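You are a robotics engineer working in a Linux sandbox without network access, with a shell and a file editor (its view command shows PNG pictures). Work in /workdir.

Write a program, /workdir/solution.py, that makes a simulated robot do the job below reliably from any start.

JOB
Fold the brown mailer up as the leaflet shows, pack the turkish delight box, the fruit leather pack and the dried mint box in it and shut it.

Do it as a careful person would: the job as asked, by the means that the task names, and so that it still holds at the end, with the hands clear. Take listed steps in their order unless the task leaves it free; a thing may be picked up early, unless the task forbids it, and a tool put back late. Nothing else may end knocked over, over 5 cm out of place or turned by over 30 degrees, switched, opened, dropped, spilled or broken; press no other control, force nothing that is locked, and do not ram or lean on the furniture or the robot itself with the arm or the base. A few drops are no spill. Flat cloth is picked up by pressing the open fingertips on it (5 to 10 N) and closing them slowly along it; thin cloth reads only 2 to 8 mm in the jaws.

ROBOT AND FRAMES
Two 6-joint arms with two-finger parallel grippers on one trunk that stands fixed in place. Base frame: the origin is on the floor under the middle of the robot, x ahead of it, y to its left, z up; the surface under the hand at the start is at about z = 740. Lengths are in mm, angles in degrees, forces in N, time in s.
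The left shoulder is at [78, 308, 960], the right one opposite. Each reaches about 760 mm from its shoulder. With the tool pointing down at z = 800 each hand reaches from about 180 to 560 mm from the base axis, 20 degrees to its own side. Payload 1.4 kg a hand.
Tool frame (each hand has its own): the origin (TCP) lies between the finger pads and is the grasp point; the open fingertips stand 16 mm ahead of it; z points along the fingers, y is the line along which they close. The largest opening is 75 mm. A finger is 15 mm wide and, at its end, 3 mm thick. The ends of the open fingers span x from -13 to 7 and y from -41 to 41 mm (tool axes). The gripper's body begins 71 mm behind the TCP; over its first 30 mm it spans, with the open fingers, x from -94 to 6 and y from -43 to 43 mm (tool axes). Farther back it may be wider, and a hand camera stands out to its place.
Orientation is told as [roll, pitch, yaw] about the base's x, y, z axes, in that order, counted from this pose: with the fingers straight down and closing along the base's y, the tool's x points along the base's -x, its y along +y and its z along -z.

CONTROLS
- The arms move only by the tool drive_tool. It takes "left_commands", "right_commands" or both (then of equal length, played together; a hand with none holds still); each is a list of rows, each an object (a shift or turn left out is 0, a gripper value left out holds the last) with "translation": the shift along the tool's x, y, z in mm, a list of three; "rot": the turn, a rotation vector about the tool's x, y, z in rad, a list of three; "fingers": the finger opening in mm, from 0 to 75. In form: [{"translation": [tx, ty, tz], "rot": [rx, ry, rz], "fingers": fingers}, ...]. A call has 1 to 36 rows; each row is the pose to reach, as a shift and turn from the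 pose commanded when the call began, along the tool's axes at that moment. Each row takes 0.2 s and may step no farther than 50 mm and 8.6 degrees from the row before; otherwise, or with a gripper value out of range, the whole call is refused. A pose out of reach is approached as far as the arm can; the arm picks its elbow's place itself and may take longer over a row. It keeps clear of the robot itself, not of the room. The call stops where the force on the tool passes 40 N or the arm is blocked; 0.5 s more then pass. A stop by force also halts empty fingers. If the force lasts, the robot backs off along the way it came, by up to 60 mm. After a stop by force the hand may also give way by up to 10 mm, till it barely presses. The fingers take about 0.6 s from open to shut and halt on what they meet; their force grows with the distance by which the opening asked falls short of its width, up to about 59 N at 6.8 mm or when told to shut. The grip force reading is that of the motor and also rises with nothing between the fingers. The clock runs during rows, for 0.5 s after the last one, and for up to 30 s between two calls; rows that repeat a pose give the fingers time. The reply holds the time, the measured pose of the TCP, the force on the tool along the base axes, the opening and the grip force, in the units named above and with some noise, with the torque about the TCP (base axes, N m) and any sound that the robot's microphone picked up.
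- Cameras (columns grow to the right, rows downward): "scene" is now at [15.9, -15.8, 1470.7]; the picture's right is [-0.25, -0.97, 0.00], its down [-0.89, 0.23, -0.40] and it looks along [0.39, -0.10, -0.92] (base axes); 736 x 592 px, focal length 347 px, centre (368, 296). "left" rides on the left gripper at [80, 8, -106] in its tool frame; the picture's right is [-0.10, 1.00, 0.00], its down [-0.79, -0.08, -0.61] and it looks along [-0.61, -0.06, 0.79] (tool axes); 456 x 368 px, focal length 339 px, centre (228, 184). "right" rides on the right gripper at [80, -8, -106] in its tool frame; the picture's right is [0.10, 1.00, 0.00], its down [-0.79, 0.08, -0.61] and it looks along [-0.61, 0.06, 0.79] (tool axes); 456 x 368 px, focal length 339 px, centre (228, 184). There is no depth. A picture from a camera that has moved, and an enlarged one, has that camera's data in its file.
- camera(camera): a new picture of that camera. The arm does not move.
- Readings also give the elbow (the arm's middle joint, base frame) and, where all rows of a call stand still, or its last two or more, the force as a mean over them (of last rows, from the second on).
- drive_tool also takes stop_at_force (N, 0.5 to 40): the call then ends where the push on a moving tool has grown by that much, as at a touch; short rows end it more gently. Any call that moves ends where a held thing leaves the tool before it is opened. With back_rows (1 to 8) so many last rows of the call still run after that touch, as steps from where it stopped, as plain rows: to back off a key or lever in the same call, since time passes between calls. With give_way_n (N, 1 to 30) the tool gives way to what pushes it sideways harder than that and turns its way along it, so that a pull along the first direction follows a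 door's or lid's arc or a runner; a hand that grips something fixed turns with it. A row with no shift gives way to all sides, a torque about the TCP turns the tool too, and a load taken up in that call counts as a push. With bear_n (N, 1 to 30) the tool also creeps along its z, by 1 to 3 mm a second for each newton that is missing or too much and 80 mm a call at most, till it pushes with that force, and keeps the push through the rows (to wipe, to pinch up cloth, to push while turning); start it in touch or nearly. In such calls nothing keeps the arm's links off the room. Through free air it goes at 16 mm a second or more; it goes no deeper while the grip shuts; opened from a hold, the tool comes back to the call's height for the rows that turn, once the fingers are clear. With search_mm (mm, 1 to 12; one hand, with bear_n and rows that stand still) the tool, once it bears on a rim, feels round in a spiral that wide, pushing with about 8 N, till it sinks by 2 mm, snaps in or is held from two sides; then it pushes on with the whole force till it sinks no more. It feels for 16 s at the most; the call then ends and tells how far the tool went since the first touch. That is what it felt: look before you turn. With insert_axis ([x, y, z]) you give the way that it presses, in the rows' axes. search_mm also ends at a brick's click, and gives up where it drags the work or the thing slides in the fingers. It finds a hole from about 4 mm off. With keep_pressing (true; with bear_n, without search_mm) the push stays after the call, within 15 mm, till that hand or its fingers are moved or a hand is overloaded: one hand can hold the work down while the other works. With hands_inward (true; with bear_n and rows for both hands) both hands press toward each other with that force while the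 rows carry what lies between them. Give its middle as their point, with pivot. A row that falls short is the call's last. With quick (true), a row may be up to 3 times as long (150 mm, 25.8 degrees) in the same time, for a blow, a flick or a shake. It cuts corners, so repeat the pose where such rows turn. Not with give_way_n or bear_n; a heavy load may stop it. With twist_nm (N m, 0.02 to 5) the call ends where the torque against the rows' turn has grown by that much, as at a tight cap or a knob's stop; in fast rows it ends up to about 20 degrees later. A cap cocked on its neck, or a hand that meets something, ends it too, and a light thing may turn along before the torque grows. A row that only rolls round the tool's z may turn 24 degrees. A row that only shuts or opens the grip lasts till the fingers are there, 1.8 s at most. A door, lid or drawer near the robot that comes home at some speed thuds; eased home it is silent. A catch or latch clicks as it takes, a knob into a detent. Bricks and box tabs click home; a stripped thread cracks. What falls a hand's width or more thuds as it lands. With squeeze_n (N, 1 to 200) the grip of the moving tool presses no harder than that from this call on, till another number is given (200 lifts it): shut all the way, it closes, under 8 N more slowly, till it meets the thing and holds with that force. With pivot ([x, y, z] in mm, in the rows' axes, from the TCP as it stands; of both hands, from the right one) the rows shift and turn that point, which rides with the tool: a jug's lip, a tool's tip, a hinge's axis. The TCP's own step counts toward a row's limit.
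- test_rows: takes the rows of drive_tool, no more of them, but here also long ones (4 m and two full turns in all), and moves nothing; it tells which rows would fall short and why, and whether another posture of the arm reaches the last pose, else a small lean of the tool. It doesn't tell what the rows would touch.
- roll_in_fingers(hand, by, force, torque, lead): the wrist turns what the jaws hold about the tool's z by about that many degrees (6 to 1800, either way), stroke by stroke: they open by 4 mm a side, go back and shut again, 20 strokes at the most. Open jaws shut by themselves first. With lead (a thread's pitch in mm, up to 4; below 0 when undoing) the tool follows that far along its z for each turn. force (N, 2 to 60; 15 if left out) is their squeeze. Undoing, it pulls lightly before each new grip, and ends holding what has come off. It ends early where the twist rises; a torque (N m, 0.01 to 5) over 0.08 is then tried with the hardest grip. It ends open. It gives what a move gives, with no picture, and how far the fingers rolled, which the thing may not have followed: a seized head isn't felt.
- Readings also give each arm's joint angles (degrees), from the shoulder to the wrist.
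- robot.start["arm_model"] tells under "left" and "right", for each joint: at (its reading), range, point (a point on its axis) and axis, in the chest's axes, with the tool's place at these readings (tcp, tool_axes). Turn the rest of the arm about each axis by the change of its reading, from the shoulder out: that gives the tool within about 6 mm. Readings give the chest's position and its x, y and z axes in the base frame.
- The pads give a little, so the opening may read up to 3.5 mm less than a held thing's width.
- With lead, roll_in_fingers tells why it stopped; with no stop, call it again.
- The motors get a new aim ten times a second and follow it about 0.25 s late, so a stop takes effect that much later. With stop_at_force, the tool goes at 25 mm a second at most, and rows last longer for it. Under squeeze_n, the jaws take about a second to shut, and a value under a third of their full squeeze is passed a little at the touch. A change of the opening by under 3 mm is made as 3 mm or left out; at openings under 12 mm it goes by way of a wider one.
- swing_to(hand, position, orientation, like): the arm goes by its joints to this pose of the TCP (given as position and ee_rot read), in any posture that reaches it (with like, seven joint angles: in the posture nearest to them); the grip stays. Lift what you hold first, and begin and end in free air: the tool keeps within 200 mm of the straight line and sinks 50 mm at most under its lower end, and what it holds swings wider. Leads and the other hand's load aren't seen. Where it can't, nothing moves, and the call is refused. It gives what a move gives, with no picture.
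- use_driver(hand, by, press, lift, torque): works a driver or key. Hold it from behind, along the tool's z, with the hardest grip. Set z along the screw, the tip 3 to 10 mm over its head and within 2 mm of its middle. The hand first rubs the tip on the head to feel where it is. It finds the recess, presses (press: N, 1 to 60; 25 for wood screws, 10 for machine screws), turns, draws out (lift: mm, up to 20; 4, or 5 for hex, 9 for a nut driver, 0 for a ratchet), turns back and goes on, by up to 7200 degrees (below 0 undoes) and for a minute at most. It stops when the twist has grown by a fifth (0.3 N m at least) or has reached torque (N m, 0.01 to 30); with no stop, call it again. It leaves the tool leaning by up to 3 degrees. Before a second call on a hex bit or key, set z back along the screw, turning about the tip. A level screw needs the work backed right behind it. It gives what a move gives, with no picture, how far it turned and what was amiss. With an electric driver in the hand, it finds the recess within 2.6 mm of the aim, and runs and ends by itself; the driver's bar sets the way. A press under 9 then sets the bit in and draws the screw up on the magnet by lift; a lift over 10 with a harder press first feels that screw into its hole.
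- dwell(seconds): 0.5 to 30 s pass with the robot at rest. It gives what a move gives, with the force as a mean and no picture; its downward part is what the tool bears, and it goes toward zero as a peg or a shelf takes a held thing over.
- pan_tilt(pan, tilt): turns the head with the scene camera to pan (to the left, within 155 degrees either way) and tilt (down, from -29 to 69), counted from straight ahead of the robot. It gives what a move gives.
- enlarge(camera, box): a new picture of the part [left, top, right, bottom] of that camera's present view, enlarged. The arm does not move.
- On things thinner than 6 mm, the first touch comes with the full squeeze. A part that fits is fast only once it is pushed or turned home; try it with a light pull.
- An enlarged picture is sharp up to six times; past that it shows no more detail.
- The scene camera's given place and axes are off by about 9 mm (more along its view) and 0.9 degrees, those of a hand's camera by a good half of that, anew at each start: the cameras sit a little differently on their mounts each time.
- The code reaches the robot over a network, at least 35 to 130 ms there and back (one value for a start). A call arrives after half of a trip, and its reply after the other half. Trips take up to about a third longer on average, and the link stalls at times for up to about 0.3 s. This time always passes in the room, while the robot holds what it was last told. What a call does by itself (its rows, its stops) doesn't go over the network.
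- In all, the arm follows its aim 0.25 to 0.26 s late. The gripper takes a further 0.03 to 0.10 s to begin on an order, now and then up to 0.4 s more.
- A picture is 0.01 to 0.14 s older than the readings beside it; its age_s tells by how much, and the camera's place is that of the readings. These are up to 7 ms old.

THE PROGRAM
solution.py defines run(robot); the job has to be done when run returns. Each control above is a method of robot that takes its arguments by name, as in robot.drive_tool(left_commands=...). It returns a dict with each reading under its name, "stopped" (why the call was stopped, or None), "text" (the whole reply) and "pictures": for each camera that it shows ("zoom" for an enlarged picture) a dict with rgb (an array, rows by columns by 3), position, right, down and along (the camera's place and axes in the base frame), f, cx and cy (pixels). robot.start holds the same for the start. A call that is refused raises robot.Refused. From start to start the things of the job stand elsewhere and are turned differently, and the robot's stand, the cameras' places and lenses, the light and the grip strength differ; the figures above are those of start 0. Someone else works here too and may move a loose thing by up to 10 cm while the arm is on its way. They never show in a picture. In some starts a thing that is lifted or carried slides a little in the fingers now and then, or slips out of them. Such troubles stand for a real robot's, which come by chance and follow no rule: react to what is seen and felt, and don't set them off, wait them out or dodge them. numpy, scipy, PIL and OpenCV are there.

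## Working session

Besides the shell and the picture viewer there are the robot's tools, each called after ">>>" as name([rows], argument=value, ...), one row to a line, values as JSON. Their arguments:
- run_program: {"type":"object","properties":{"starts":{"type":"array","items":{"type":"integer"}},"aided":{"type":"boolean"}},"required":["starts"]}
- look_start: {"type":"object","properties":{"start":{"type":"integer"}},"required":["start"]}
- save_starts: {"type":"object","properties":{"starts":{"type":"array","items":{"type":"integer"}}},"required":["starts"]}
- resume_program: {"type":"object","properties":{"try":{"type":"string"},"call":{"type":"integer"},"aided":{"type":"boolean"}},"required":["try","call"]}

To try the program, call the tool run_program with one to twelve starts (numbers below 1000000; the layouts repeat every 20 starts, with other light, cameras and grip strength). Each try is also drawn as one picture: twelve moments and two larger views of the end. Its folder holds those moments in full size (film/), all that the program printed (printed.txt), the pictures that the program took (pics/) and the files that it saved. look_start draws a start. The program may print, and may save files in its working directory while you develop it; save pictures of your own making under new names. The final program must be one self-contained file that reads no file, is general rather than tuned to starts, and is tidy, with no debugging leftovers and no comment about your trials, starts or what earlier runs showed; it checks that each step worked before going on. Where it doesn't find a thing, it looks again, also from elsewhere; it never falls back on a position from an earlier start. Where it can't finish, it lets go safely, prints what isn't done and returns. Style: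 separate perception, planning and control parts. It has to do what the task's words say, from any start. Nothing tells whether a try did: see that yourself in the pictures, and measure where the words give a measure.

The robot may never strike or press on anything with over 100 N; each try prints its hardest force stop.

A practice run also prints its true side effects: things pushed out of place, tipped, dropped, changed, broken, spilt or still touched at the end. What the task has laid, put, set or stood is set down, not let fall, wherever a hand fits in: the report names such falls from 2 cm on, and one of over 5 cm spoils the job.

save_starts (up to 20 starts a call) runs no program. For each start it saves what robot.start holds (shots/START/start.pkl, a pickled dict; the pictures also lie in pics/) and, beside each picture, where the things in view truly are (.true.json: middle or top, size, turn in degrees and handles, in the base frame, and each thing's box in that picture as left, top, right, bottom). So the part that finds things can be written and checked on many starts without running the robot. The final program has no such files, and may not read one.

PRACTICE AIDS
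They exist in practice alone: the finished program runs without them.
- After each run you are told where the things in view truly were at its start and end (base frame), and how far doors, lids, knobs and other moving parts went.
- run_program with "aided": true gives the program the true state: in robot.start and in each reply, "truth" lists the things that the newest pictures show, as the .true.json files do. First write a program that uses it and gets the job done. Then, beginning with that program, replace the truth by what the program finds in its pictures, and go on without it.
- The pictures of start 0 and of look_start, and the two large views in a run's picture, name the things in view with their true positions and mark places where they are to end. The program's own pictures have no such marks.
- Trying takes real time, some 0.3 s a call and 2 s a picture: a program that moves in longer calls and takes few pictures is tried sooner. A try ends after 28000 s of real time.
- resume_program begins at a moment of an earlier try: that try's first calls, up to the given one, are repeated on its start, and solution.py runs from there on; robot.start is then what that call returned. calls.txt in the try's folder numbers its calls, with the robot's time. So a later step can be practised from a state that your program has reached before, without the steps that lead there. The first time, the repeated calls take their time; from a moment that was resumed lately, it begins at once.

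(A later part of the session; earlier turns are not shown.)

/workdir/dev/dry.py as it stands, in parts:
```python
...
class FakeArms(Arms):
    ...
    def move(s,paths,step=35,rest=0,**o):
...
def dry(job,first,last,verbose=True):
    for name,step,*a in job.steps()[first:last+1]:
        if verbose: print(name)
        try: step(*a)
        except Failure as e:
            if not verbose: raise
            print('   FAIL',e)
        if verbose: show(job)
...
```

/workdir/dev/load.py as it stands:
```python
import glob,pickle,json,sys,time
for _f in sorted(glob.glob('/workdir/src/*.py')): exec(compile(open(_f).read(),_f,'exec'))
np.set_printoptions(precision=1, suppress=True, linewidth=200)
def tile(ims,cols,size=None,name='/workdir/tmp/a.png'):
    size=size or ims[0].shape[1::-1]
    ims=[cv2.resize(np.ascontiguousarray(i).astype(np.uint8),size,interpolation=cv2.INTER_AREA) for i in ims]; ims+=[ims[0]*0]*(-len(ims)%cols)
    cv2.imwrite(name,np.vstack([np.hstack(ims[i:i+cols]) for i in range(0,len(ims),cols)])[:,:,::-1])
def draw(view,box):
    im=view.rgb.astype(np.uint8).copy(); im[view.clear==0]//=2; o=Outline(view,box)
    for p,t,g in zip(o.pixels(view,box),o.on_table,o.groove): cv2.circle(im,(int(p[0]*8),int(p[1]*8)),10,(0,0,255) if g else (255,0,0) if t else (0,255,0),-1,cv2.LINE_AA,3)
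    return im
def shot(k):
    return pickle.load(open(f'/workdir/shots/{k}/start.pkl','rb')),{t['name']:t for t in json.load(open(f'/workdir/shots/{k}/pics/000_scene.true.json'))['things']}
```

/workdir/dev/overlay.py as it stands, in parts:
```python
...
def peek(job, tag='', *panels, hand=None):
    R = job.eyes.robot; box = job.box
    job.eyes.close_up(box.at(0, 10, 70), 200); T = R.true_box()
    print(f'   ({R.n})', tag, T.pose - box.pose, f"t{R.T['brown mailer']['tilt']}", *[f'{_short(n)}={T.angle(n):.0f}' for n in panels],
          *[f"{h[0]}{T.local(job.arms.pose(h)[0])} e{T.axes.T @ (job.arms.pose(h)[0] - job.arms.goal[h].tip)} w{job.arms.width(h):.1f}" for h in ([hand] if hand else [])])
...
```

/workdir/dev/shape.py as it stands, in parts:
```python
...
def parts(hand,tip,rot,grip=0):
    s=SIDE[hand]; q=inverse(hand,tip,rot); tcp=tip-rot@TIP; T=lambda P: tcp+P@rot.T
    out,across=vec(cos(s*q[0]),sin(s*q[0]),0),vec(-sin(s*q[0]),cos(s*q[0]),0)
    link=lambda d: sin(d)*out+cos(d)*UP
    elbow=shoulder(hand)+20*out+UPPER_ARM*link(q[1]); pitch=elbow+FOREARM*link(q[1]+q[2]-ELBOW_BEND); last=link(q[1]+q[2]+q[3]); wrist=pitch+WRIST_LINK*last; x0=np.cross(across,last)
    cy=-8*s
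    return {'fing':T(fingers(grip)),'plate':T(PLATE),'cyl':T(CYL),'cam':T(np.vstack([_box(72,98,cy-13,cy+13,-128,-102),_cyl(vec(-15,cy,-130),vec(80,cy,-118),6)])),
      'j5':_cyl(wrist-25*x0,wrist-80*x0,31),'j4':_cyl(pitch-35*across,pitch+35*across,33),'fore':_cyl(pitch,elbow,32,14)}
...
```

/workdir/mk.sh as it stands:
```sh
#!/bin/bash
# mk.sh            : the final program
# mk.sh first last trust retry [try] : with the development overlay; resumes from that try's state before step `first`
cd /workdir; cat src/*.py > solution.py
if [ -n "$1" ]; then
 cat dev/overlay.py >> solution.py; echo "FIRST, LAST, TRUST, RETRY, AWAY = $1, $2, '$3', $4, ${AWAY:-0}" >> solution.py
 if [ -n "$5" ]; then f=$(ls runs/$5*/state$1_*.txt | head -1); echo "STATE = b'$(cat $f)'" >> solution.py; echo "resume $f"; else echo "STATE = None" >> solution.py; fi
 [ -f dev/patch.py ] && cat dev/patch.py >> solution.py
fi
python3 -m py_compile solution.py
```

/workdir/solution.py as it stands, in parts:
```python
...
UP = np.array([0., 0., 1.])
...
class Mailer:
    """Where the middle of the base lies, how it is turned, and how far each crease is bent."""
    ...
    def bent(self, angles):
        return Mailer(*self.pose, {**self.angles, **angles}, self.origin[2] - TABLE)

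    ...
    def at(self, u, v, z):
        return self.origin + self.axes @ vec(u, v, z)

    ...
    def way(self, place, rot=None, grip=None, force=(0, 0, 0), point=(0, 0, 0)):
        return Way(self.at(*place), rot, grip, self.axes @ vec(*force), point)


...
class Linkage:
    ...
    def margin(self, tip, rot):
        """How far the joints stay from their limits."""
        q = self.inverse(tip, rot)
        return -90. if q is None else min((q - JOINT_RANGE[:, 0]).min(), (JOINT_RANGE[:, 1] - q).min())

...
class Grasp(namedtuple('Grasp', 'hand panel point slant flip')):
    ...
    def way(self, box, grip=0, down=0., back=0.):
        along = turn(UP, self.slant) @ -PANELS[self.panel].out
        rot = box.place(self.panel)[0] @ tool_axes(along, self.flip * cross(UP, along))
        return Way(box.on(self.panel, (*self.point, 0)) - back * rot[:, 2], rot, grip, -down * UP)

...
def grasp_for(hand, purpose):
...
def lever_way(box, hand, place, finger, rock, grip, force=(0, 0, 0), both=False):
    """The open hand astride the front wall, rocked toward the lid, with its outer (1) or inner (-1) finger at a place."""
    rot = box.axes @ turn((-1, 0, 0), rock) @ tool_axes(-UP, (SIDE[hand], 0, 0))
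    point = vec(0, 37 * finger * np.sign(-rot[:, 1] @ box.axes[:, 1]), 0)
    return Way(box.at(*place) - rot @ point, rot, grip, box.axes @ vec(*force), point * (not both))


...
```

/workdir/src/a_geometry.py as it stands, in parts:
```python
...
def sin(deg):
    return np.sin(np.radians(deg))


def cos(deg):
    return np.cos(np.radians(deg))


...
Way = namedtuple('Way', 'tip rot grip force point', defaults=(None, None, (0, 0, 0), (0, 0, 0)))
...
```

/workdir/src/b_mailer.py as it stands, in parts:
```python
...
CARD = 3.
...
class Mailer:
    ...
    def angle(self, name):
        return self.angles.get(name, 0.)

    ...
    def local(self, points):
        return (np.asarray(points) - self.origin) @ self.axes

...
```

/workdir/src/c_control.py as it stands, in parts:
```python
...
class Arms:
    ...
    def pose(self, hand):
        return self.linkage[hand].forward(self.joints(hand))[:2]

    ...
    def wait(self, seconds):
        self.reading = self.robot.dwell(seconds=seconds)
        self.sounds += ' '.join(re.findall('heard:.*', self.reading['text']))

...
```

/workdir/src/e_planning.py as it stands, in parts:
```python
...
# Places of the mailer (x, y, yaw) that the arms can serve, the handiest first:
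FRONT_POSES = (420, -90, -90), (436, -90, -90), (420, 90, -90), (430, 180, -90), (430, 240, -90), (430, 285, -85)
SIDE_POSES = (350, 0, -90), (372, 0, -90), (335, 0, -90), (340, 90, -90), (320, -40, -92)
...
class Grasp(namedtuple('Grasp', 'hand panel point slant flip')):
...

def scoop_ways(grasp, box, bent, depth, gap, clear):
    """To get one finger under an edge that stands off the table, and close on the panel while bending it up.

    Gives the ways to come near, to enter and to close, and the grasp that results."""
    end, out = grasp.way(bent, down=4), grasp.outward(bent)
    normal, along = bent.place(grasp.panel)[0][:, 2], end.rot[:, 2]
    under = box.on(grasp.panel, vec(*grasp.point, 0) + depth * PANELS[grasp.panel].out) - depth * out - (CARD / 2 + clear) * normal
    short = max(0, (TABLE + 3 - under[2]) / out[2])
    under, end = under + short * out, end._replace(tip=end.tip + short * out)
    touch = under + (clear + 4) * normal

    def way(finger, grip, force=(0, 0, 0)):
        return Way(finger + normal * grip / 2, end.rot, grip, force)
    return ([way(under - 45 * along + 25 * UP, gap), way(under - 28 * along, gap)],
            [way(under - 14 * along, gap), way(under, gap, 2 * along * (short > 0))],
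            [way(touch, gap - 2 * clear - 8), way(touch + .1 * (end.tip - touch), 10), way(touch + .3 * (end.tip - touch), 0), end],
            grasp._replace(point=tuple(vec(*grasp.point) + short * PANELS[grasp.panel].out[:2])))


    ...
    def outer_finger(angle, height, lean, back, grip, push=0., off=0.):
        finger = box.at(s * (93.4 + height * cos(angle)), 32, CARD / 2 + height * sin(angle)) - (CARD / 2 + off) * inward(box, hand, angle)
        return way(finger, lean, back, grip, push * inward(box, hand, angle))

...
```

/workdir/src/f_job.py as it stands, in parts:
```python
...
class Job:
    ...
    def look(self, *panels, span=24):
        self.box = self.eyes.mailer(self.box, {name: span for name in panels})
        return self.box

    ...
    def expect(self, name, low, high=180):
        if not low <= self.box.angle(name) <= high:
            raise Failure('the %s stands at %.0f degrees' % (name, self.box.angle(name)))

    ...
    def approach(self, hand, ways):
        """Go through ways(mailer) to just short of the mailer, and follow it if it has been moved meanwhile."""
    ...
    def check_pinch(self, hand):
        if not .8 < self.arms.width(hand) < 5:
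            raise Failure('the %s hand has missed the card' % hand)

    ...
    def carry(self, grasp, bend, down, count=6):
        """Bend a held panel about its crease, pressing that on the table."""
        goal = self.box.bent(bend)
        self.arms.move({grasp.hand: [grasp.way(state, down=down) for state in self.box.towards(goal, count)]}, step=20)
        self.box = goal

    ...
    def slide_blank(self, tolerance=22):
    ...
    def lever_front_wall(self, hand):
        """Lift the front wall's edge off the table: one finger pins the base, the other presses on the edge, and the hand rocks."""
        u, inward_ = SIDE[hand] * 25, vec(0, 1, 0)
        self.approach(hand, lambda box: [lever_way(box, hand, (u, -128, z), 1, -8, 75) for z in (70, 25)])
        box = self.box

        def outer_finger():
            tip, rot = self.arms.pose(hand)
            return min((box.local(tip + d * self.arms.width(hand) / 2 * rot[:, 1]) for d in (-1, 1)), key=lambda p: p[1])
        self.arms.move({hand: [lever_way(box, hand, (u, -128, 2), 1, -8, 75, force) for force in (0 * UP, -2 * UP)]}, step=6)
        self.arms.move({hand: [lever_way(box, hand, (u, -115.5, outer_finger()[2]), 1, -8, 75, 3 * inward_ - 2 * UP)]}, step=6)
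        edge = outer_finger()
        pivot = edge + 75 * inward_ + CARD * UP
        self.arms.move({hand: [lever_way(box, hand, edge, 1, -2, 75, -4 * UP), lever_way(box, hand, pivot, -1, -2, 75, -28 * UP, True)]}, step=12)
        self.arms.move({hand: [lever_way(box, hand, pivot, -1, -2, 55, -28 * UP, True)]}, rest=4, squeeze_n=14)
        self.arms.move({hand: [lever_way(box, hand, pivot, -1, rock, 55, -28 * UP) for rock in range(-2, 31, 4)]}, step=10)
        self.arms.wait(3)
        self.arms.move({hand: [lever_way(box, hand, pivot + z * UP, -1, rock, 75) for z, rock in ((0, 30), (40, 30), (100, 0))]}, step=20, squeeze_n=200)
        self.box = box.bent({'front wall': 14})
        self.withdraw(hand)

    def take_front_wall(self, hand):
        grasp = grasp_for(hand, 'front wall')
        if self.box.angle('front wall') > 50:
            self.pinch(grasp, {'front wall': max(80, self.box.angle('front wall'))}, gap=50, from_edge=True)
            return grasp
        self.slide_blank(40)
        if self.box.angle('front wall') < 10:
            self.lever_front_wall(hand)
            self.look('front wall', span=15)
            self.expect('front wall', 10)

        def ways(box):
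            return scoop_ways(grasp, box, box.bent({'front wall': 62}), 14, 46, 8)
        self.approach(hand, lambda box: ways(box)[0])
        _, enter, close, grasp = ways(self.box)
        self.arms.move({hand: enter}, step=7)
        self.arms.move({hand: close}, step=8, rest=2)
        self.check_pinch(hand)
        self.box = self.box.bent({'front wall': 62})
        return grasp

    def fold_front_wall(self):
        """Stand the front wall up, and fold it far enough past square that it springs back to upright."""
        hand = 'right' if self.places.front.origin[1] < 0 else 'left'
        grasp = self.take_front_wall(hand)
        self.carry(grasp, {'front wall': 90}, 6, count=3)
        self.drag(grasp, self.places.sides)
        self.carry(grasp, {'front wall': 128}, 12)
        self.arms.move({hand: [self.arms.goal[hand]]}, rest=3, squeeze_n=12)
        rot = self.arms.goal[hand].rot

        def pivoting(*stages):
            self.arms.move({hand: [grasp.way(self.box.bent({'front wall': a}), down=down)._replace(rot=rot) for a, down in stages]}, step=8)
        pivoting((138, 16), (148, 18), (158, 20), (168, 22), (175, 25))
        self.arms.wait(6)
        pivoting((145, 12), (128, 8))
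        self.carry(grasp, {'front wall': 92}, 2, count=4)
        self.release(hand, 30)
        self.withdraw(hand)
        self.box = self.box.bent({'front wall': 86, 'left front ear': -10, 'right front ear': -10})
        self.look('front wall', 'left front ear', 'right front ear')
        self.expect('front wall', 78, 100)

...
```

>>> run_program(starts=[7,14,0], aided=true)

```text
start 7: the program ran to its end; ended at 326 s after 171 calls; force stops 0; side effects: parcel front is still touched; picture: runs/084_start7/film.png
truly, at the start (base frame, mm): brown mailer middle [322.0, -32.0, 741.0], turned -76.0 degrees; turkish delight box middle [512.0, 265.0, 751.0], turned 23.0 degrees; brown mailer inside top [326.0, -31.0, 743.0], turned -76.0 degrees; fruit leather pack middle [563.0, 176.0, 749.0], turned 8.0 degrees; dried mint box middle [366.0, 329.0, 749.0], turned 113.0 degrees; brown mailer right outer wall middle [352.0, -155.0, 741.0], turned to -0.0 degrees (shut 90.0, open 0.0); brown mailer front wall middle [236.0, -53.0, 741.0], turned to 0.0 degrees (shut 90.0, open 0.0); brown mailer back wall middle [409.0, -11.0, 741.0], turned to -0.0 degrees (shut 90.0, open 0.0); brown mailer right front ear middle [265.0, -165.0, 741.0], turned to -0.0 degrees (shut 90.0, open 0.0); brown mailer right back ear middle [435.0, -123.0, 741.0], turned to 0.0 degrees (shut 90.0, open 0.0); brown mailer right wall top middle [361.0, -189.0, 741.0], turned to 0.0 degrees (shut 90.0, open 0.0); brown mailer right inner wall middle [369.0, -224.0, 741.0], turned to 0.0 degrees (shut 90.0, open 0.0); brown mailer left outer wall middle [293.0, 90.0, 741.0], turned to -0.0 degrees (shut 90.0, open 0.0); brown mailer left inner wall middle [276.0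, 159.0, 741.0], turned to 0.0 degrees (shut 90.0, open 0.0); brown mailer left front ear middle [210.0, 59.0, 741.0], turned to -0.0 degrees (shut 90.0, open 0.0); brown mailer left back ear middle [380.0, 100.0, 741.0], turned to 0.0 degrees (shut 90.0, open 0.0)
truly, at the end (base frame, mm): brown mailer middle [476.0, 234.0, 750.0], turned -90.0 degrees; turkish delight box middle [299.0, 513.0, 751.0], turned -29.0 degrees; brown mailer inside top [480.0, 234.0, 751.0], turned -90.0 degrees; fruit leather pack middle [494.0, 519.0, 749.0], turned -29.0 degrees; dried mint box middle [260.0, 436.0, 749.0], turned 152.0 degrees; brown mailer left front ear middle [393.0, 349.0, 773.0], turned to 0.0 degrees (shut 90.0, open 0.0); brown mailer front wall middle [393.0, 234.0, 774.0], turned to 26.9 degrees (shut 90.0, open 0.0); brown mailer left outer wall middle [475.0, 360.0, 750.0], turned to 0.0 degrees (shut 90.0, open 0.0); brown mailer left wall top middle [475.0, 396.0, 750.0], turned to -0.1 degrees (shut 90.0, open 0.0); brown mailer right front ear middle [395.0, 119.0, 773.0], turned to 0.0 degrees (shut 90.0, open 0.0); brown mailer left inner wall middle [475.0, 431.0, 750.0], turned to 0.0 degrees (shut 90.0, open 0.0); brown mailer left back ear middle [563.0, 350.0, 743.0], turned to 0.1 degrees (shut 90.0, open 0.0); brown mailer back wall middle [565.0, 235.0, 743.0], turned to 4.2 degrees (shut 90.0, open 0.0); brown mailer right outer wall middle [477.0, 108.0, 750.0], turned to 0.0 degrees (shut 90.0, open 0.0); brown mailer right wall top middle [478.0, 72.0, 750.0], turned to -0.0 degrees (shut 90.0, open 0.0); brown mailer right back ear middle [565.0, 120.0, 743.0], turned to 0.0 degrees (shut 90.0, open 0.0)
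truly, parts that move: brown mailer right outer wall turns from 90 (shut) to 0 (open) degrees: -0 at the start, -0 to 0.1 on the way, 0 at the end; brown mailer front wall turns from 90 (shut) to 0 (open) degrees: 0 at the start, -0.1 to 26.9 on the way, 26.9 at the end; brown mailer back wall turns from 90 (shut) to 0 (open) degrees: -0 at the start, -0 to 4.2 on the way, 4.2 at the end; brown mailer right front ear turns from 90 (shut) to 0 (open) degrees: -0 at the start, -0 to -0 on the way, 0 at the end; brown mailer right back ear turns from 90 (shut) to 0 (open) degrees: 0 at the start, 0 to 0 on the way, 0 at the end; brown mailer right wall top turns from 90 (shut) to 0 (open) degrees: 0 at the start, -0.1 to 0.2 on the way, -0 at the end; brown mailer right inner wall turns from 90 (shut) to 0 (open) degrees: 0 at the start, 0 to 0.2 on the way, 0 at the end; brown mailer left outer wall turns from 90 (shut) to 0 (open) degrees: -0 at the start, -0 to 0.2 on the way, 0 at the end
0 find the things t=0
  head [-0.2 -0.2  0. ] [ 0.   0.  -9.6] frame [-7.4 -7.9 -0.5] [314.6 -39.9 -76.5]
  places [430. 240. -90.] [350.   0. -90.] [385.   0. -90.] [506.8 256.4  23. ] [557.5 166.6   9. ] [362.5 321.2 113. ]
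1 put the things aside t=11
2 slide the blank within reach t=106
  [78] slide_blank:1445 [314.6 -39.9 -76.5] t0 err [-0.2 -0.  -0. ] 
  [87] slide_blank:1445 [401.6 179.3 -85.5] t0 err [-0.7  1.2  0.1] 
  [96] slide_blank:1445 [423.  220.1 -89.5] t0 err [-1.2  1.3  0.6] 
3 match the hands to the camera t=174
  head [-0.7 -0.3  0. ] [  0.   0. -12.] frame [ -6.2 -15.6  -0.1] [424.8 220.4 -89.1]
  [151] calibrate:1465 [424.8 220.4 -89.1] t0 err [-0.1  0.   0. ] 
   left 9 [ 0.1 -1.2  2.  -1.   0.1  0.8] [ -2.7 -15.4   1.3] [ 0.2  0.2 -0.1]
   right 9 [-0.9  1.8 -0.9 -0.4 -0.8 -0.3] [-13.6 -16.8   6.8] [-0.4 -0.4  0. ]
4 fold the front wall t=280
  [157] approach:1210<lever_front_wall:1471<take_front_wall:1496 [424.8 220.4 -89.1] t0 err [-0.   0.1 -0. ] 
  [166] take_front_wall:1497<fold_front_wall:1513 [452.8 218.3 -90.1] t0 F=12 err [0.3 0.5 0.3] F-0
  [168] approach:1210<take_front_wall:1502<fold_front_wall:1513 [452.8 218.3 -90.1] t0 err [0.3 0.5 0.2] 
FAILED the left hand has missed the card  ['fold_front_wall:1513', 'take_front_wall:1506', 'check_pinch:1253']

start 14: the program ran to its end; ended at 220 s after 125 calls; force stops 0; side effects: gift pestil is still touched; picture: runs/084_start14/film.png
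truly, at the start (base frame, mm): brown mailer middle [281.0, -52.0, 741.0], turned -116.0 degrees; turkish delight box middle [480.0, 289.0, 751.0], turned 172.0 degrees; brown mailer inside top [284.0, -54.0, 743.0], turned -116.0 degrees; fruit leather pack middle [480.0, 106.0, 749.0], turned -180.0 degrees; dried mint box middle [213.0, 181.0, 749.0], turned -116.0 degrees; brown mailer front wall middle [201.0, -13.0, 741.0], turned to 0.0 degrees (shut 90.0, open 0.0); brown mailer back wall middle [361.0, -91.0, 741.0], turned to -0.0 degrees (shut 90.0, open 0.0); brown mailer right outer wall middle [225.0, -165.0, 741.0], turned to -0.0 degrees (shut 90.0, open 0.0); brown mailer left outer wall middle [336.0, 61.0, 741.0], turned to -0.0 degrees (shut 90.0, open 0.0); brown mailer left front ear middle [253.0, 90.0, 741.0], turned to -0.0 degrees (shut 90.0, open 0.0); brown mailer right back ear middle [309.0, -194.0, 741.0], turned to 0.0 degrees (shut 90.0, open 0.0); brown mailer left back ear middle [410.0, 13.0, 741.0], turned to 0.0 degrees (shut 90.0, open 0.0); brown mailer right wall top middle [210.0, -197.0, 741.0], turned to 0.0 degrees (shut 90.0, open 0.0); brown mailer left wall top middle [352.0, 93.0, 741.0], turned to 0.0 degrees (shut 90.0, open 0.0); brown mailer lid middle [439.0, -130.0, 741.0], turned to -0.0 degrees (shut 90.0, open 0.0); brown mailer right inner wall middle [194.0, -229.0, 741.0], turned to 0.0 degrees (shut 90.0, open 0.0)
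truly, at the end (base frame, mm): brown mailer middle [284.0, -53.0, 742.0], turned -117.0 degrees; turkish delight box middle [480.0, 289.0, 751.0], turned 172.0 degrees; brown mailer inside top [287.0, -55.0, 743.0], turned -117.0 degrees; fruit leather pack middle [363.0, 405.0, 749.0], turned 161.0 degrees; dried mint box middle [539.0, 499.0, 749.0], turned 120.0 degrees; brown mailer left inner wall middle [374.0, 123.0, 742.0], turned to 0.0 degrees (shut 90.0, open 0.0); brown mailer left wall top middle [358.0, 91.0, 742.0], turned to -0.0 degrees (shut 90.0, open 0.0); brown mailer left front ear middle [258.0, 90.0, 742.0], turned to 0.0 degrees (shut 90.0, open 0.0); brown mailer left outer wall middle [341.0, 59.0, 742.0], turned to -0.0 degrees (shut 90.0, open 0.0); brown mailer left back ear middle [414.0, 10.0, 742.0], turned to 0.0 degrees (shut 90.0, open 0.0); brown mailer right lid wing middle [392.0, -228.0, 742.0], turned to 0.0 degrees (shut 90.0, open 0.0); brown mailer right back ear middle [309.0, -195.0, 742.0], turned to 0.0 degrees (shut 90.0, open 0.0); brown mailer right inner wall middle [194.0, -228.0, 742.0], turned to -0.0 degrees (shut 90.0, open 0.0); brown mailer right wall top middle [210.0, -197.0, 742.0], turned to -0.0 degrees (shut 90.0, open 0.0); brown mailer right outer wall middle [226.0, -165.0, 742.0], turned to 0.0 degrees (shut 90.0, open 0.0); brown mailer lid middle [441.0, -133.0, 742.0], turned to 0.0 degrees (shut 90.0, open 0.0)
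truly, parts that move: brown mailer front wall turns from 90 (shut) to 0 (open) degrees: 0 at the start, 0 to 0 on the way, 0 at the end; brown mailer back wall turns from 90 (shut) to 0 (open) degrees: -0 at the start, -0 to -0 on the way, -0 at the end; brown mailer right outer wall turns from 90 (shut) to 0 (open) degrees: -0 at the start, -0 to -0 on the way, 0 at the end; brown mailer left outer wall turns from 90 (shut) to 0 (open) degrees: -0 at the start, -0 to -0 on the way, -0 at the end; brown mailer left front ear turns from 90 (shut) to 0 (open) degrees: -0 at the start, -0 to -0 on the way, 0 at the end; brown mailer right back ear turns from 90 (shut) to 0 (open) degrees: 0 at the start, 0 to 0 on the way, 0 at the end; brown mailer left back ear turns from 90 (shut) to 0 (open) degrees: 0 at the start, 0 to 0 on the way, 0 at the end; brown mailer right wall top turns from 90 (shut) to 0 (open) degrees: 0 at the start, 0 to 0 on the way, -0 at the end
0 find the things t=0
  head [0.2 0.1 0. ] [  0.    0.  -16.6] frame [-5.2 -1.6 -0.1] [ 275.8  -53.6 -116.1]
  places [430. 240. -90.] [340.  90. -90.] [385.   0. -90.] [477.9 287.9  -6. ] [476.8 103.5   1. ] [207.7 179.6  61. ]
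1 put the things aside t=11
   STOP 122 travel:1202<clear_table:1404 stopped in row 24 (left hand): the held thing left the tool; the commanded pose is now the measured one
FAILED the fruit leather pack has slipped out of the fingers  ['clear_table:1405', 'set_down:1377']

start 0: the program ran to its end; ended at 321 s after 176 calls; force stops 0; side effects: none; picture: runs/084_start0/film.png
truly, at the start (base frame, mm): brown mailer middle [317.0, -238.0, 741.0], turned -83.0 degrees; turkish delight box middle [453.0, 137.0, 751.0], turned -158.0 degrees; brown mailer inside top [321.0, -238.0, 743.0], turned -83.0 degrees; fruit leather pack middle [398.0, -13.0, 749.0], turned 68.0 degrees; dried mint box middle [286.0, 123.0, 749.0], turned -118.0 degrees; brown mailer front wall middle [229.0, -248.0, 741.0], turned to 0.0 degrees (shut 90.0, open 0.0); brown mailer back wall middle [406.0, -228.0, 741.0], turned to -0.0 degrees (shut 90.0, open 0.0); brown mailer right outer wall middle [332.0, -363.0, 741.0], turned to -0.0 degrees (shut 90.0, open 0.0); brown mailer left outer wall middle [302.0, -113.0, 741.0], turned to -0.0 degrees (shut 90.0, open 0.0); brown mailer right front ear middle [244.0, -363.0, 741.0], turned to -0.0 degrees (shut 90.0, open 0.0); brown mailer left front ear middle [217.0, -134.0, 741.0], turned to -0.0 degrees (shut 90.0, open 0.0); brown mailer right back ear middle [418.0, -342.0, 741.0], turned to 0.0 degrees (shut 90.0, open 0.0); brown mailer left back ear middle [391.0, -114.0, 741.0], turned to 0.0 degrees (shut 90.0, open 0.0); brown mailer right wall top middle [336.0, -399.0, 741.0], turned to 0.0 degrees (shut 90.0, open 0.0); brown mailer left wall top middle [298.0, -77.0, 741.0], turned to 0.0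 degrees (shut 90.0, open 0.0); brown mailer lid middle [492.0, -218.0, 741.0], turned to -0.0 degrees (shut 90.0, open 0.0)
truly, at the end (base frame, mm): brown mailer middle [515.0, 83.0, 742.0], turned -93.0 degrees; turkish delight box middle [499.0, 417.0, 751.0], turned 88.0 degrees; brown mailer inside top [519.0, 83.0, 743.0], turned -93.0 degrees; fruit leather pack middle [319.0, 415.0, 749.0], turned 88.0 degrees; brown mailer left front ear middle [434.0, 203.0, 747.0], turned to 0.0 degrees (shut 90.0, open 0.0); brown mailer front wall middle [427.0, 88.0, 747.0], turned to 10.2 degrees (shut 90.0, open 0.0); brown mailer left outer wall middle [522.0, 209.0, 742.0], turned to 0.0 degrees (shut 90.0, open 0.0); brown mailer right front ear middle [422.0, -27.0, 747.0], turned to 0.0 degrees (shut 90.0, open 0.0); brown mailer left wall top middle [524.0, 245.0, 742.0], turned to 0.0 degrees (shut 90.0, open 0.0); brown mailer left inner wall middle [525.0, 280.0, 742.0], turned to 0.0 degrees (shut 90.0, open 0.0); brown mailer right outer wall middle [509.0, -42.0, 742.0], turned to -0.0 degrees (shut 90.0, open 0.0); brown mailer left back ear middle [609.0, 194.0, 742.0], turned to 0.0 degrees (shut 90.0, open 0.0); brown mailer back wall middle [604.0, 79.0, 742.0], turned to -0.2 degrees (shut 90.0, open 0.0); brown mailer right wall top middle [507.0, -78.0, 742.0], turned to 0.1 degrees (shut 90.0, open 0.0); brown mailer right inner wall middle [505.0, -113.0, 742.0], turned to -0.0 degrees (shut 90.0, open 0.0); brown mailer right back ear middle [597.0, -36.0, 742.0], turned to 0.1 degrees (shut 90.0, open 0.0)
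truly, parts that move: brown mailer front wall turns from 90 (shut) to 0 (open) degrees: 0 at the start, 0 to 25.4 on the way, 10.2 at the end; brown mailer back wall turns from 90 (shut) to 0 (open) degrees: -0 at the start, -0.2 to -0 on the way, -0.2 at the end; brown mailer right outer wall turns from 90 (shut) to 0 (open) degrees: -0 at the start, -0 to 0.1 on the way, -0 at the end; brown mailer left outer wall turns from 90 (shut) to 0 (open) degrees: -0 at the start, -0 to 0.1 on the way, 0 at the end; brown mailer right front ear turns from 90 (shut) to 0 (open) degrees: -0 at the start, -0 to -0 on the way, 0 at the end; brown mailer left front ear turns from 90 (shut) to 0 (open) degrees: -0 at the start, -0 to -0 on the way, 0 at the end; brown mailer right back ear turns from 90 (shut) to 0 (open) degrees: 0 at the start, 0 to 0.1 on the way, 0.1 at the end; brown mailer left back ear turns from 90 (shut) to 0 (open) degrees: 0 at the start, 0 to 0 on the way, 0 at the end
0 find the things t=0
  head [ 0.4 -0.2  0. ] [0.  0.  0.9] frame [  3.9 -11.2  -0.7] [ 320.9 -249.2  -83.7]
  places [420.  90. -90.] [350.   0. -90.] [385.   0. -90.] [461.9 124.2  22. ] [405.2 -27.6  68. ] [293.4 110.3  60. ]
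1 put the things aside t=10
2 slide the blank within reach t=118
  [84] slide_blank:1445 [ 320.9 -249.2  -83.7] t0 err [-0.  0.  0.] 
  [94] slide_blank:1445 [387.9  -2.  -91.7] t0 err [-1.7 -1.1 -0.1] 
  [103] slide_blank:1445 [410.6  60.7 -91.7] t0 err [-1.3  0.   0.2] 
3 match the hands to the camera t=188
  head [ 0.2 -0.2  0. ] [ 0.   0.  -0.5] frame [  4.6 -16.5  -0.1] [414.6  74.5 -91.1]
  [156] calibrate:1465 [414.6  74.5 -91.1] t0 err [ 0.   0.1 -0. ] 
   left 9 [-0.1 -0.4  0.9 -2.3  0.5 -2.7] [ -1.2 -19.4   2.7] [ 0.4 -0.   0. ]
   right 9 [-1.  -0.1  0.1  1.5 -0.5  1.1] [  5.7 -16.3  -1.8] [ 0.1 -0.4  0.2]
4 fold the front wall t=277
  [162] approach:1210<lever_front_wall:1471<take_front_wall:1496 [414.6  74.5 -91.1] t0 err [-0.   0.1 -0. ] 
  [171] take_front_wall:1497<fold_front_wall:1513 [440.6  71.5 -91.1] t0 F=12 BAD [-0.1  0.  -0.1] F-10
  [173] approach:1210<take_front_wall:1502<fold_front_wall:1513 [440.6  71.5 -91.1] t0 err [-0.3 -0.3 -0.1] 
FAILED the left hand has missed the card  ['fold_front_wall:1513', 'take_front_wall:1506', 'check_pinch:1253']
```

```bash
cd /workdir; ls runs/084_start0 runs/084_start0/film; ls runs/084_start0/pics | tail; tail -24 runs/084_start0/calls.txt | tr '\n' ';'; grep -n "scoop\|pincer" runs/03[0-2]*/solution.py | grep -v "def " | tail -12
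```

```text
runs/084_start0:
calls.txt
film
film.png
look0084.pkl
look0094.pkl
look0103.pkl
look0156.pkl
look0162.pkl
look0171.pkl
look0173.pkl
pics
printed.txt
solution.py
state1_12.txt
state2_79.txt
state3_111.txt
state4_157.txt
table.pkl

runs/084_start0/film:
00_0s.png
01_13s.png
02_33s.png
03_53s.png
04_79s.png
05_102s.png
06_116s.png
07_147s.png
08_178s.png
09_239s.png
10_278s.png
11_321s.png
187_zoom.json
187_zoom.png
189_zoom.json
189_zoom.png
199_zoom.json
199_zoom.png
202_zoom.json
202_zoom.png
205_zoom.json
205_zoom.png
153 270.3 s drive_tool;154 270.4 s camera;155 275.5 s drive_tool;156 275.6 s enlarge;157 277.0 s dwell;158 278.2 s pan_tilt;159 278.3 s camera;160 279.5 s enlarge;161 284.4 s drive_tool;162 284.4 s enlarge;163 286.4 s drive_tool;164 287.6 s drive_tool;165 290.2 s drive_tool;166 296.6 s drive_tool;167 299.0 s drive_tool;168 302.6 s dwell;169 306.0 s drive_tool;170 310.6 s drive_tool;171 310.6 s enlarge;172 316.1 s drive_tool;173 316.1 s enlarge;174 318.1 s drive_tool;175 320.6 s drive_tool;176 320.7 s enlarge;runs/030_start7/solution.py:419:    if D: D.look('scoop',hands=[h]); D.side(h)
runs/030_start7/solution.py:434:    N,g=scoop(A,M,g,62,14,D); D.look('pinched',hands=[h]); D.side(h)
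runs/030_start7/solution.py:438:    N,g=scoop(A,M,g,62,29,D); D.look('pinched',hands=[h]); D.side(h)
runs/031_start7/solution.py:419:    if D: D.look('scoop',hands=[h]); D.side(h)
runs/032_start7/solution.py:419:    if D: D.look('scoop',hands=[h]); D.side(h)
```

View /workdir/runs/084_start7/film.png

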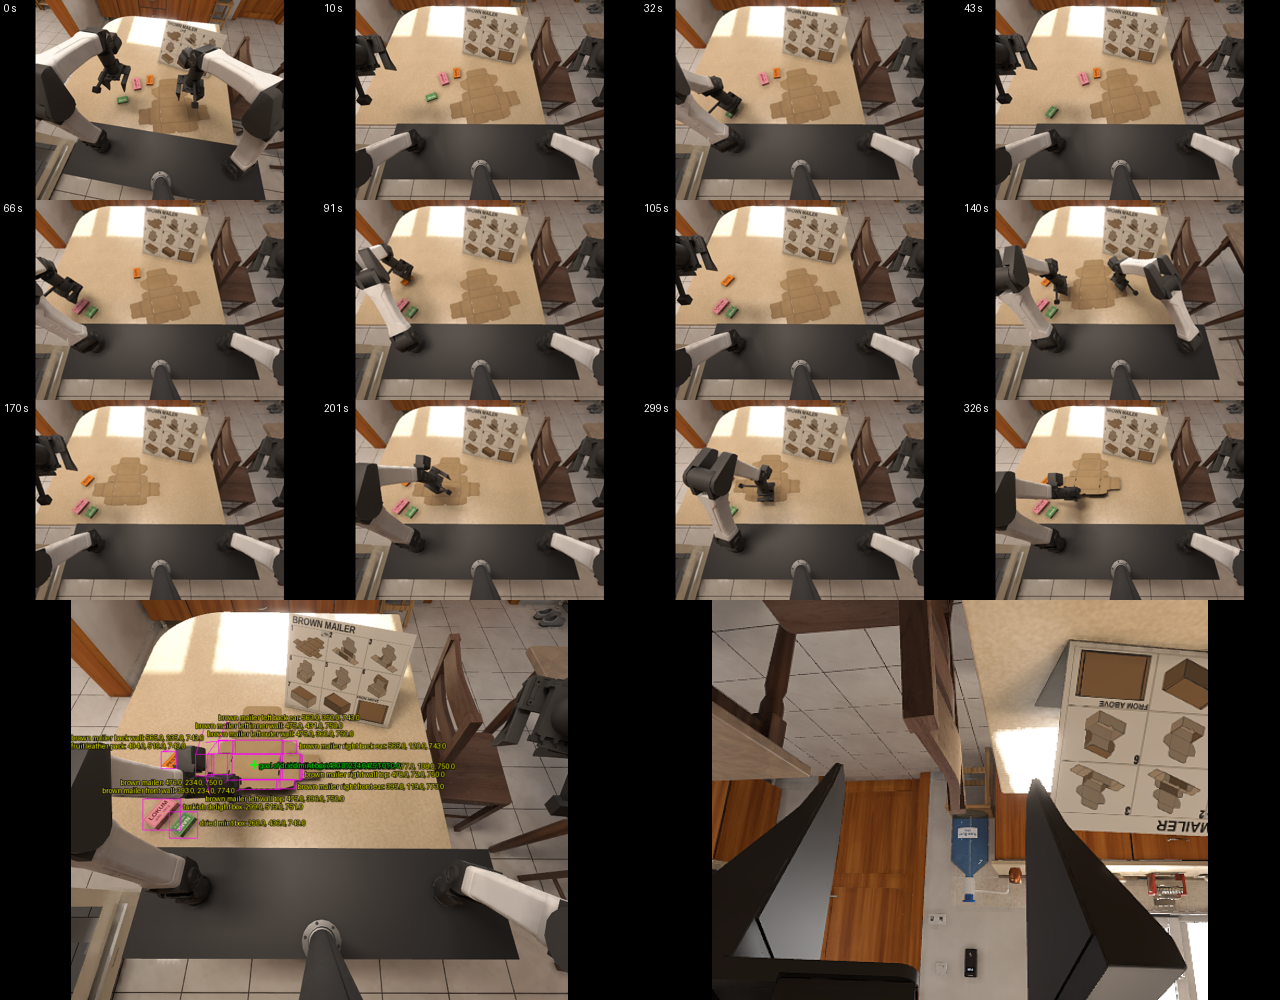

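```bash
cd /workdir; cat > tmp/scan4.py <<'E'
exec(open('/workdir/dev/dry.py').read().split("if __name__")[0])
def rate(h,W):
    L=NOM[h]; m=min(L.margin(w.tip,w.rot) for w in W)
    if m<-10: return '.'
    pl=min(np.hypot(np.maximum(Q[:,0]-150,0),np.maximum(abs(Q[:,2]-885)-15,0)).min() for w in W for k,Q in parts(h,w.tip,w.rot,w.grip).items() if k!='fore')
    return f'{m:.0f}/{min(pl,99):.0f}'
h='right'
for yaw in (-100,-90,-80):
  for x in (310,330,350,380,436):
    out=[]
    for y in (-90,-40,0,60):
        box=Mailer(x,y,yaw)
        a=rate(h,[lever_way(box,h,(25,-128,z),1,-8,75) for z in (0,70)]+[lever_way(box,h,(25,-30,3),-1,r,75,-28*UP) for r in (-2,30)])
        b=[rate(h,[(w:=grasp_for(h,'front wall')._replace(slant=sl,point=(u,-107)).way(box.bent({'front wall':90}),70))._replace(tip=box.at(u,-88,z)) for z in (0,70)]) for u,sl in ((25,0),(50,20))]
        out.append(f'{a:>6} {b[0]:>6} {b[1]:>6} |')
    print(yaw,x,*out)
E
python3 tmp/scan4.py; grep -n "pincer(" runs/02[89]*/solution.py runs/030*/solution.py | grep -v def; tail -30 runs/029*/printed.txt | cut -c1-200
```

```text
-100 310   32/0   46/0   22/0 |   30/0   44/0   30/0 |   26/0   41/0   38/0 |   19/0   33/0   52/0 |
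-100 330   29/1  47/18   25/8 |   26/1  43/18   34/8 |   23/1  40/18   41/8 |   14/1  32/18   55/8 |
-100 350  26/21  46/38  29/28 |  22/21  42/38  37/28 |  18/21  38/38  44/28 |   9/21  30/38  57/28 |
-100 380  20/51  44/68  35/58 |  16/51  40/68  43/58 |  12/51  36/68  50/58 |      .  28/68  61/58 |
-100 436   7/99  40/99  48/99 |   0/99  35/99  55/99 |      .  31/99  59/99 |      .  20/99  56/99 |
-90 310   29/0   42/1   22/1 |   25/0   46/1   30/1 |   21/0   42/1   37/1 |   13/0   36/1   50/1 |
-90 330   26/4  46/21  26/21 |   22/4  45/21  33/21 |   18/4  41/21  40/21 |    8/4  34/21  53/21 |
-90 350  22/24  47/41  30/41 |  18/24  44/41  37/41 |  14/24  40/41  44/41 |   2/24  33/41  56/41 |
-90 380  17/54  45/71  37/71 |  12/54  42/71  43/71 |   7/54  38/71  50/71 |      .  31/71  59/71 |
-90 436   4/99  41/99  50/99 |  -4/99  37/99  56/99 |      .  33/99  55/99 |      .  24/99  53/99 |
-80 310   26/0   39/0  24/10 |   22/0   47/0  31/10 |   17/0   44/0  37/10 |    8/0   38/0  49/10 |
-80 330   23/0  42/13  28/28 |   19/0  46/13  35/28 |   14/0  43/13  41/28 |    3/0  37/13  53/28 |
-80 350  20/17  46/33  33/47 |  15/17  45/33  39/47 |  10/17  42/33  45/47 |  -4/17  35/33  56/47 |
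-80 380  15/47  46/63  39/75 |   9/47  43/63  45/75 |   3/47  40/63  51/75 |      .  33/63  55/75 |
-80 436   2/99  42/99  41/99 |  -7/99  39/99  49/99 |      .  35/99  51/99 |      .  27/99  49/99 |
state 42.0 42.1 0.2
  table at 743.0152366960465
  miss [14.7  8.5  4.8]
[scoop] F=15 | [395.0, -49.0, 742.0] -85.0 0 | r:[  62.  -104.4   14.1] e[ 14.2 -36.1  -8.4] w64.5 F[ -5.8  19.7 -29.8]
!!! stopped in row 2 (right hand): the force on the tool passed its limit at 43 N (the readings are from after the stop); the commanded pose is now the measured one ["right joints allow a turn about t
Traceback (most recent call last):
  File "solution.py", line 437, in run
    N=scoop(A,M,g,62,14,D); D.look('pinched',hands=[h]); D.side(h)
  File "solution.py", line 424, in scoop
    A.move({h:[W(T-2*out+miss*[1,1,0]+UP,12),W(T-2*out+(tip-T)*.3,0),W(tip,0,-4*UP)]},step=8,rest=2)
    ~~~~~~^^^^^^^^^^^^^^^^^^^^^^^^^^^^^^^^^^^^^^^^^^^^^^^^^^^^^^^^^^^^^^^^^^^^^^^^^^^^^^^^^^^^^^^^^^
  File "solution.py", line 209, in move
    self.after(ends)
    ~~~~~~~~~~^^^^^^
  File "solution.py", line 337, in after
    super().after(ends)
    ~~~~~~~~~~~~~^^^^^^
  File "solution.py", line 218, in after
    raise Failure('stopped')
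<run_path>.Failure: stopped
```

```bash
cd /workdir; python3 - <<'E'
p='src/e_planning.py'; s=open(p).read()
s=s.replace('''def scoop_ways(''','''def gather_ways(grasp, box):
    """To close the upright hand on a front wall that stands a little off the table, and rise with it.

    The wall's edge stays on the outer pad while the inner fingertip climbs the wall."""
    rest, rot = box.angle('front wall'), grasp.way(box.bent({'front wall': 90})).rot
    depth = min(65 * sin(rest), 121.5 + grasp.point[1])

    def way(angle, down, wider=0.):
        grip = min(75, (depth * cos(angle) + CARD) / sin(angle) + wider)
        return Way(box.at(grasp.point[0], grip / 2 - 58 - 65 * cos(angle) - wider / 4, CARD / 2 + 65 * sin(angle) - depth), rot, grip, -down * UP)
    low = way(rest, 0, 24)
    return ([low._replace(tip=low.tip + height * UP) for height in (70, 32)], [low, way(rest, 3, 24)],
            [way(angle, 7) for angle in np.geomspace(rest + 1, 90, 12)[:-1]] + [way(90, 7)._replace(grip=0)])


def scoop_ways(''')
s=s.replace("FRONT_POSES = (420, -90, -90), (436, -90, -90), (420, 90, -90), (430, 180, -90), (430, 240, -90), (430, 285, -85)","FRONT_POSES = (362, -50, -90), (362, 50, -90), (395, -90, -90), (432, -120, -90), (362, 130, -90), (362, 230, -90)")
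open(p,'w').write(s)
p='src/f_job.py'; s=open(p).read()
a=s.index("    def take_front_wall(self, hand):"); b=s.index("    def fold_front_wall(self):")
s=s[:a]+'''    def take_front_wall(self, hand):
        grasp = grasp_for(hand, 'front wall')
        if self.box.angle('front wall') < 10:
            self.slide_blank(40)
            self.lever_front_wall(hand)
            self.look('front wall', span=15)
            self.expect('front wall', 10)
        self.approach(hand, lambda box: gather_ways(grasp, box)[0])
        _, straddle, close = gather_ways(grasp, self.box)
        self.arms.move({hand: straddle}, step=8, rest=1)
        peek(self,'astride','front wall',hand=hand)
        for i in (0,3,6,9):
            self.arms.move({hand: close[i:i+3]}, step=8, squeeze_n=30)
            peek(self,close[i+2].grip,'front wall',hand=hand)
        self.arms.move({hand: close[-1:]}, rest=2, squeeze_n=200)
        peek(self,'shut','front wall',hand=hand)
        self.check_pinch(hand)
        self.box = self.box.bent({'front wall': 90})
        return grasp

'''+s[b:]
s=s.replace("        self.carry(grasp, {'front wall': 90}, 6, count=3)\n","")
s=s.replace("[lever_way(box, hand, (u, -128, z), 1, -8, 75) for z in (70, 25)]","[lever_way(box, hand, (u, -128, z), 1, rock, 75) for z, rock in ((70, 0), (25, -6))]")
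s=s.replace("lever_way(box, hand, (u, -128, 2), 1, -8, 75, force)","lever_way(box, hand, (u, -128, 2), 1, -6, 75, force)")
s=s.replace("(u, -115.5, outer_finger()[2]), 1, -8, 75, 3 * inward_ - 2 * UP)]}, step=6)\n","(u, -117.5, outer_finger()[2]), 1, -6, 75, 1.5 * inward_ - 2 * UP)]}, step=6)\n        peek(self,'edge','front wall',hand=hand); print(outer_finger())\n")
s=s.replace("rest=4, squeeze_n=14)\n","rest=4, squeeze_n=14)\n        peek(self,'pinned','front wall',hand=hand); print(outer_finger())\n")
s=s.replace("step=10)\n        self.arms.wait(3)\n        self.arms.move({hand: [lever_way","step=10)\n        peek(self,'rocked','front wall',hand=hand); print(outer_finger(), self.box.local(self.arms.pose(hand)[1][:,2]+self.box.origin)*100)\n        self.arms.wait(3)\n        self.arms.move({hand: [lever_way")
open(p,'w').write(s)
E
./mk.sh 4 4 truth 0 084_start0
```

```text
resume runs/084_start0/state4_157.txt
```

>>> resume_program(try="runs/084_start0", call=157, aided=true)

```text
start 0: the program ran to its end; ended at 325 s after 32 calls; force stops 0; side effects: none; picture: runs/085_start0/film.png
truly, at the start (base frame, mm): brown mailer middle [317.0, -238.0, 741.0], turned -83.0 degrees; turkish delight box middle [453.0, 137.0, 751.0], turned -158.0 degrees; brown mailer inside top [321.0, -238.0, 743.0], turned -83.0 degrees; fruit leather pack middle [398.0, -13.0, 749.0], turned 68.0 degrees; dried mint box middle [286.0, 123.0, 749.0], turned -118.0 degrees; brown mailer front wall middle [229.0, -248.0, 741.0], turned to 0.0 degrees (shut 90.0, open 0.0); brown mailer back wall middle [406.0, -228.0, 741.0], turned to -0.0 degrees (shut 90.0, open 0.0); brown mailer right outer wall middle [332.0, -363.0, 741.0], turned to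 -0.0 degrees (shut 90.0, open 0.0); brown mailer left outer wall middle [302.0, -113.0, 741.0], turned to -0.0 degrees (shut 90.0, open 0.0); brown mailer right front ear middle [244.0, -363.0, 741.0], turned to -0.0 degrees (shut 90.0, open 0.0); brown mailer left front ear middle [217.0, -134.0, 741.0], turned to -0.0 degrees (shut 90.0, open 0.0); brown mailer right back ear middle [418.0, -342.0, 741.0], turned to 0.0 degrees (shut 90.0, open 0.0); brown mailer left back ear middle [391.0, -114.0, 741.0], turned to 0.0 degrees (shut 90.0, open 0.0); brown mailer right wall top middle [336.0, -399.0, 741.0], turned to 0.0 degrees (shut 90.0, open 0.0); brown mailer left wall top middle [298.0, -77.0, 741.0], turned to 0.0 degrees (shut 90.0, open 0.0); brown mailer lid middle [492.0, -218.0, 741.0], turned to -0.0 degrees (shut 90.0, open 0.0)
truly, at the end (base frame, mm): brown mailer middle [415.0, 94.0, 742.0], turned -91.0 degrees; turkish delight box middle [499.0, 417.0, 751.0], turned 88.0 degrees; brown mailer inside top [419.0, 94.0, 743.0], turned -91.0 degrees; fruit leather pack middle [319.0, 415.0, 749.0], turned 88.0 degrees; dried mint box middle [402.0, 398.0, 749.0], turned -92.0 degrees; brown mailer left front ear middle [331.0, 211.0, 748.0], turned to 0.0 degrees (shut 90.0, open 0.0); brown mailer front wall middle [327.0, 96.0, 748.0], turned to 11.6 degrees (shut 90.0, open 0.0); brown mailer left outer wall middle [418.0, 220.0, 742.0], turned to -0.0 degrees (shut 90.0, open 0.0); brown mailer left wall top middle [419.0, 255.0, 742.0], turned to 0.0 degrees (shut 90.0, open 0.0); brown mailer left inner wall middle [420.0, 291.0, 742.0], turned to 0.0 degrees (shut 90.0, open 0.0); brown mailer left back ear middle [505.0, 207.0, 742.0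], turned to 0.0 degrees (shut 90.0, open 0.0); brown mailer back wall middle [504.0, 92.0, 742.0], turned to -0.0 degrees (shut 90.0, open 0.0); brown mailer right front ear middle [326.0, -19.0, 748.0], turned to 0.0 degrees (shut 90.0, open 0.0); brown mailer right outer wall middle [412.0, -32.0, 742.0], turned to -0.0 degrees (shut 90.0, open 0.0); brown mailer right wall top middle [412.0, -68.0, 742.0], turned to 0.1 degrees (shut 90.0, open 0.0); brown mailer right back ear middle [500.0, -23.0, 742.0], turned to 0.1 degrees (shut 90.0, open 0.0)
truly, parts that move: brown mailer front wall turns from 90 (shut) to 0 (open) degrees: 0 at the start, 0 to 18.2 on the way, 11.6 at the end; brown mailer back wall turns from 90 (shut) to 0 (open) degrees: -0 at the start, -0 to -0 on the way, -0 at the end; brown mailer right outer wall turns from 90 (shut) to 0 (open) degrees: -0 at the start, -0 to 0.2 on the way, -0 at the end; brown mailer left outer wall turns from 90 (shut) to 0 (open) degrees: -0 at the start, -0 to 0.2 on the way, -0 at the end; brown mailer right front ear turns from 90 (shut) to 0 (open) degrees: -0 at the start, -0 to -0 on the way, 0 at the end; brown mailer left front ear turns from 90 (shut) to 0 (open) degrees: -0 at the start, -0 to -0 on the way, 0 at the end; brown mailer right back ear turns from 90 (shut) to 0 (open) degrees: 0 at the start, 0 to 0.1 on the way, 0.1 at the end; brown mailer left back ear turns from 90 (shut) to 0 (open) degrees: 0 at the start, 0 to 0 on the way, 0 at the end
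4 fold the front wall t=277
  [162] approach:1225<lever_front_wall:1486<take_front_wall:1511 [414.6  74.5 -91.1] t0 
   (165) edge [ 4. -0.  0.] t0 F=-0 l[-26.7 -85.3   5.2] e[-1.7 -0.6 -0.7] w74.9
[ -26.4 -118.5    1.7]
   (168) pinned [ 4. -0.  0.] t0 F=0 l[-26.9 -86.8   1.1] e[-0.6 -2.3 -2.3] w74.2
[ -26.6 -119.9    0.2]
   (170) rocked [ 6. -0.  0.] t0 F=12 l[-25.1 -82.7  19. ] e[ 1.2 -1.1 -4.2] w63.7
[ -25.1 -104.1   35.2] [  1.1 -51.  -86. ]
  [174] take_front_wall:1512<fold_front_wall:1530 [420.6  74.5 -91.1] t0 F=12 
  [176] approach:1225<take_front_wall:1514<fold_front_wall:1530 [420.6  74.5 -91.1] t0 
   (178) astride [0. 0. 0.] t0 F=12 l[-55.6 -90.4   5.3] e[-0.6 -0.5  3.8] w74.5
   (180) 49.904749068696056 [-1.  1.  0.] t0 F=14 l[-56.5 -95.8   9. ] e[-2.4 -2.3  0.3] w50.4
   (182) 28.19942775351298 [-1.  3.  0.] t0 F=12 l[ -59.5 -110.9   16.1] e[ -7.5 -12.9  -5.8] w28.4
   (184) 14.079673517371331 [-1.  3.  0.] t0 F=12 l[-60.1 -97.9  34.5] e[-8.  -9.5 -5.3] w13.7
   (186) 0 [-1.  3.  0.] t0 F=12 l[-60.6 -68.8  41.3] e[ -8.6 -13.3 -11.1] w0.0
   (188) shut [-1.  3.  0.] t0 F=12 l[-60.4 -68.5  41. ] e[ -8.4 -13.1 -11.4] w0.0
FAILED the left hand has missed the card  ['fold_front_wall:1530', 'take_front_wall:1523', 'check_pinch:1268']
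```

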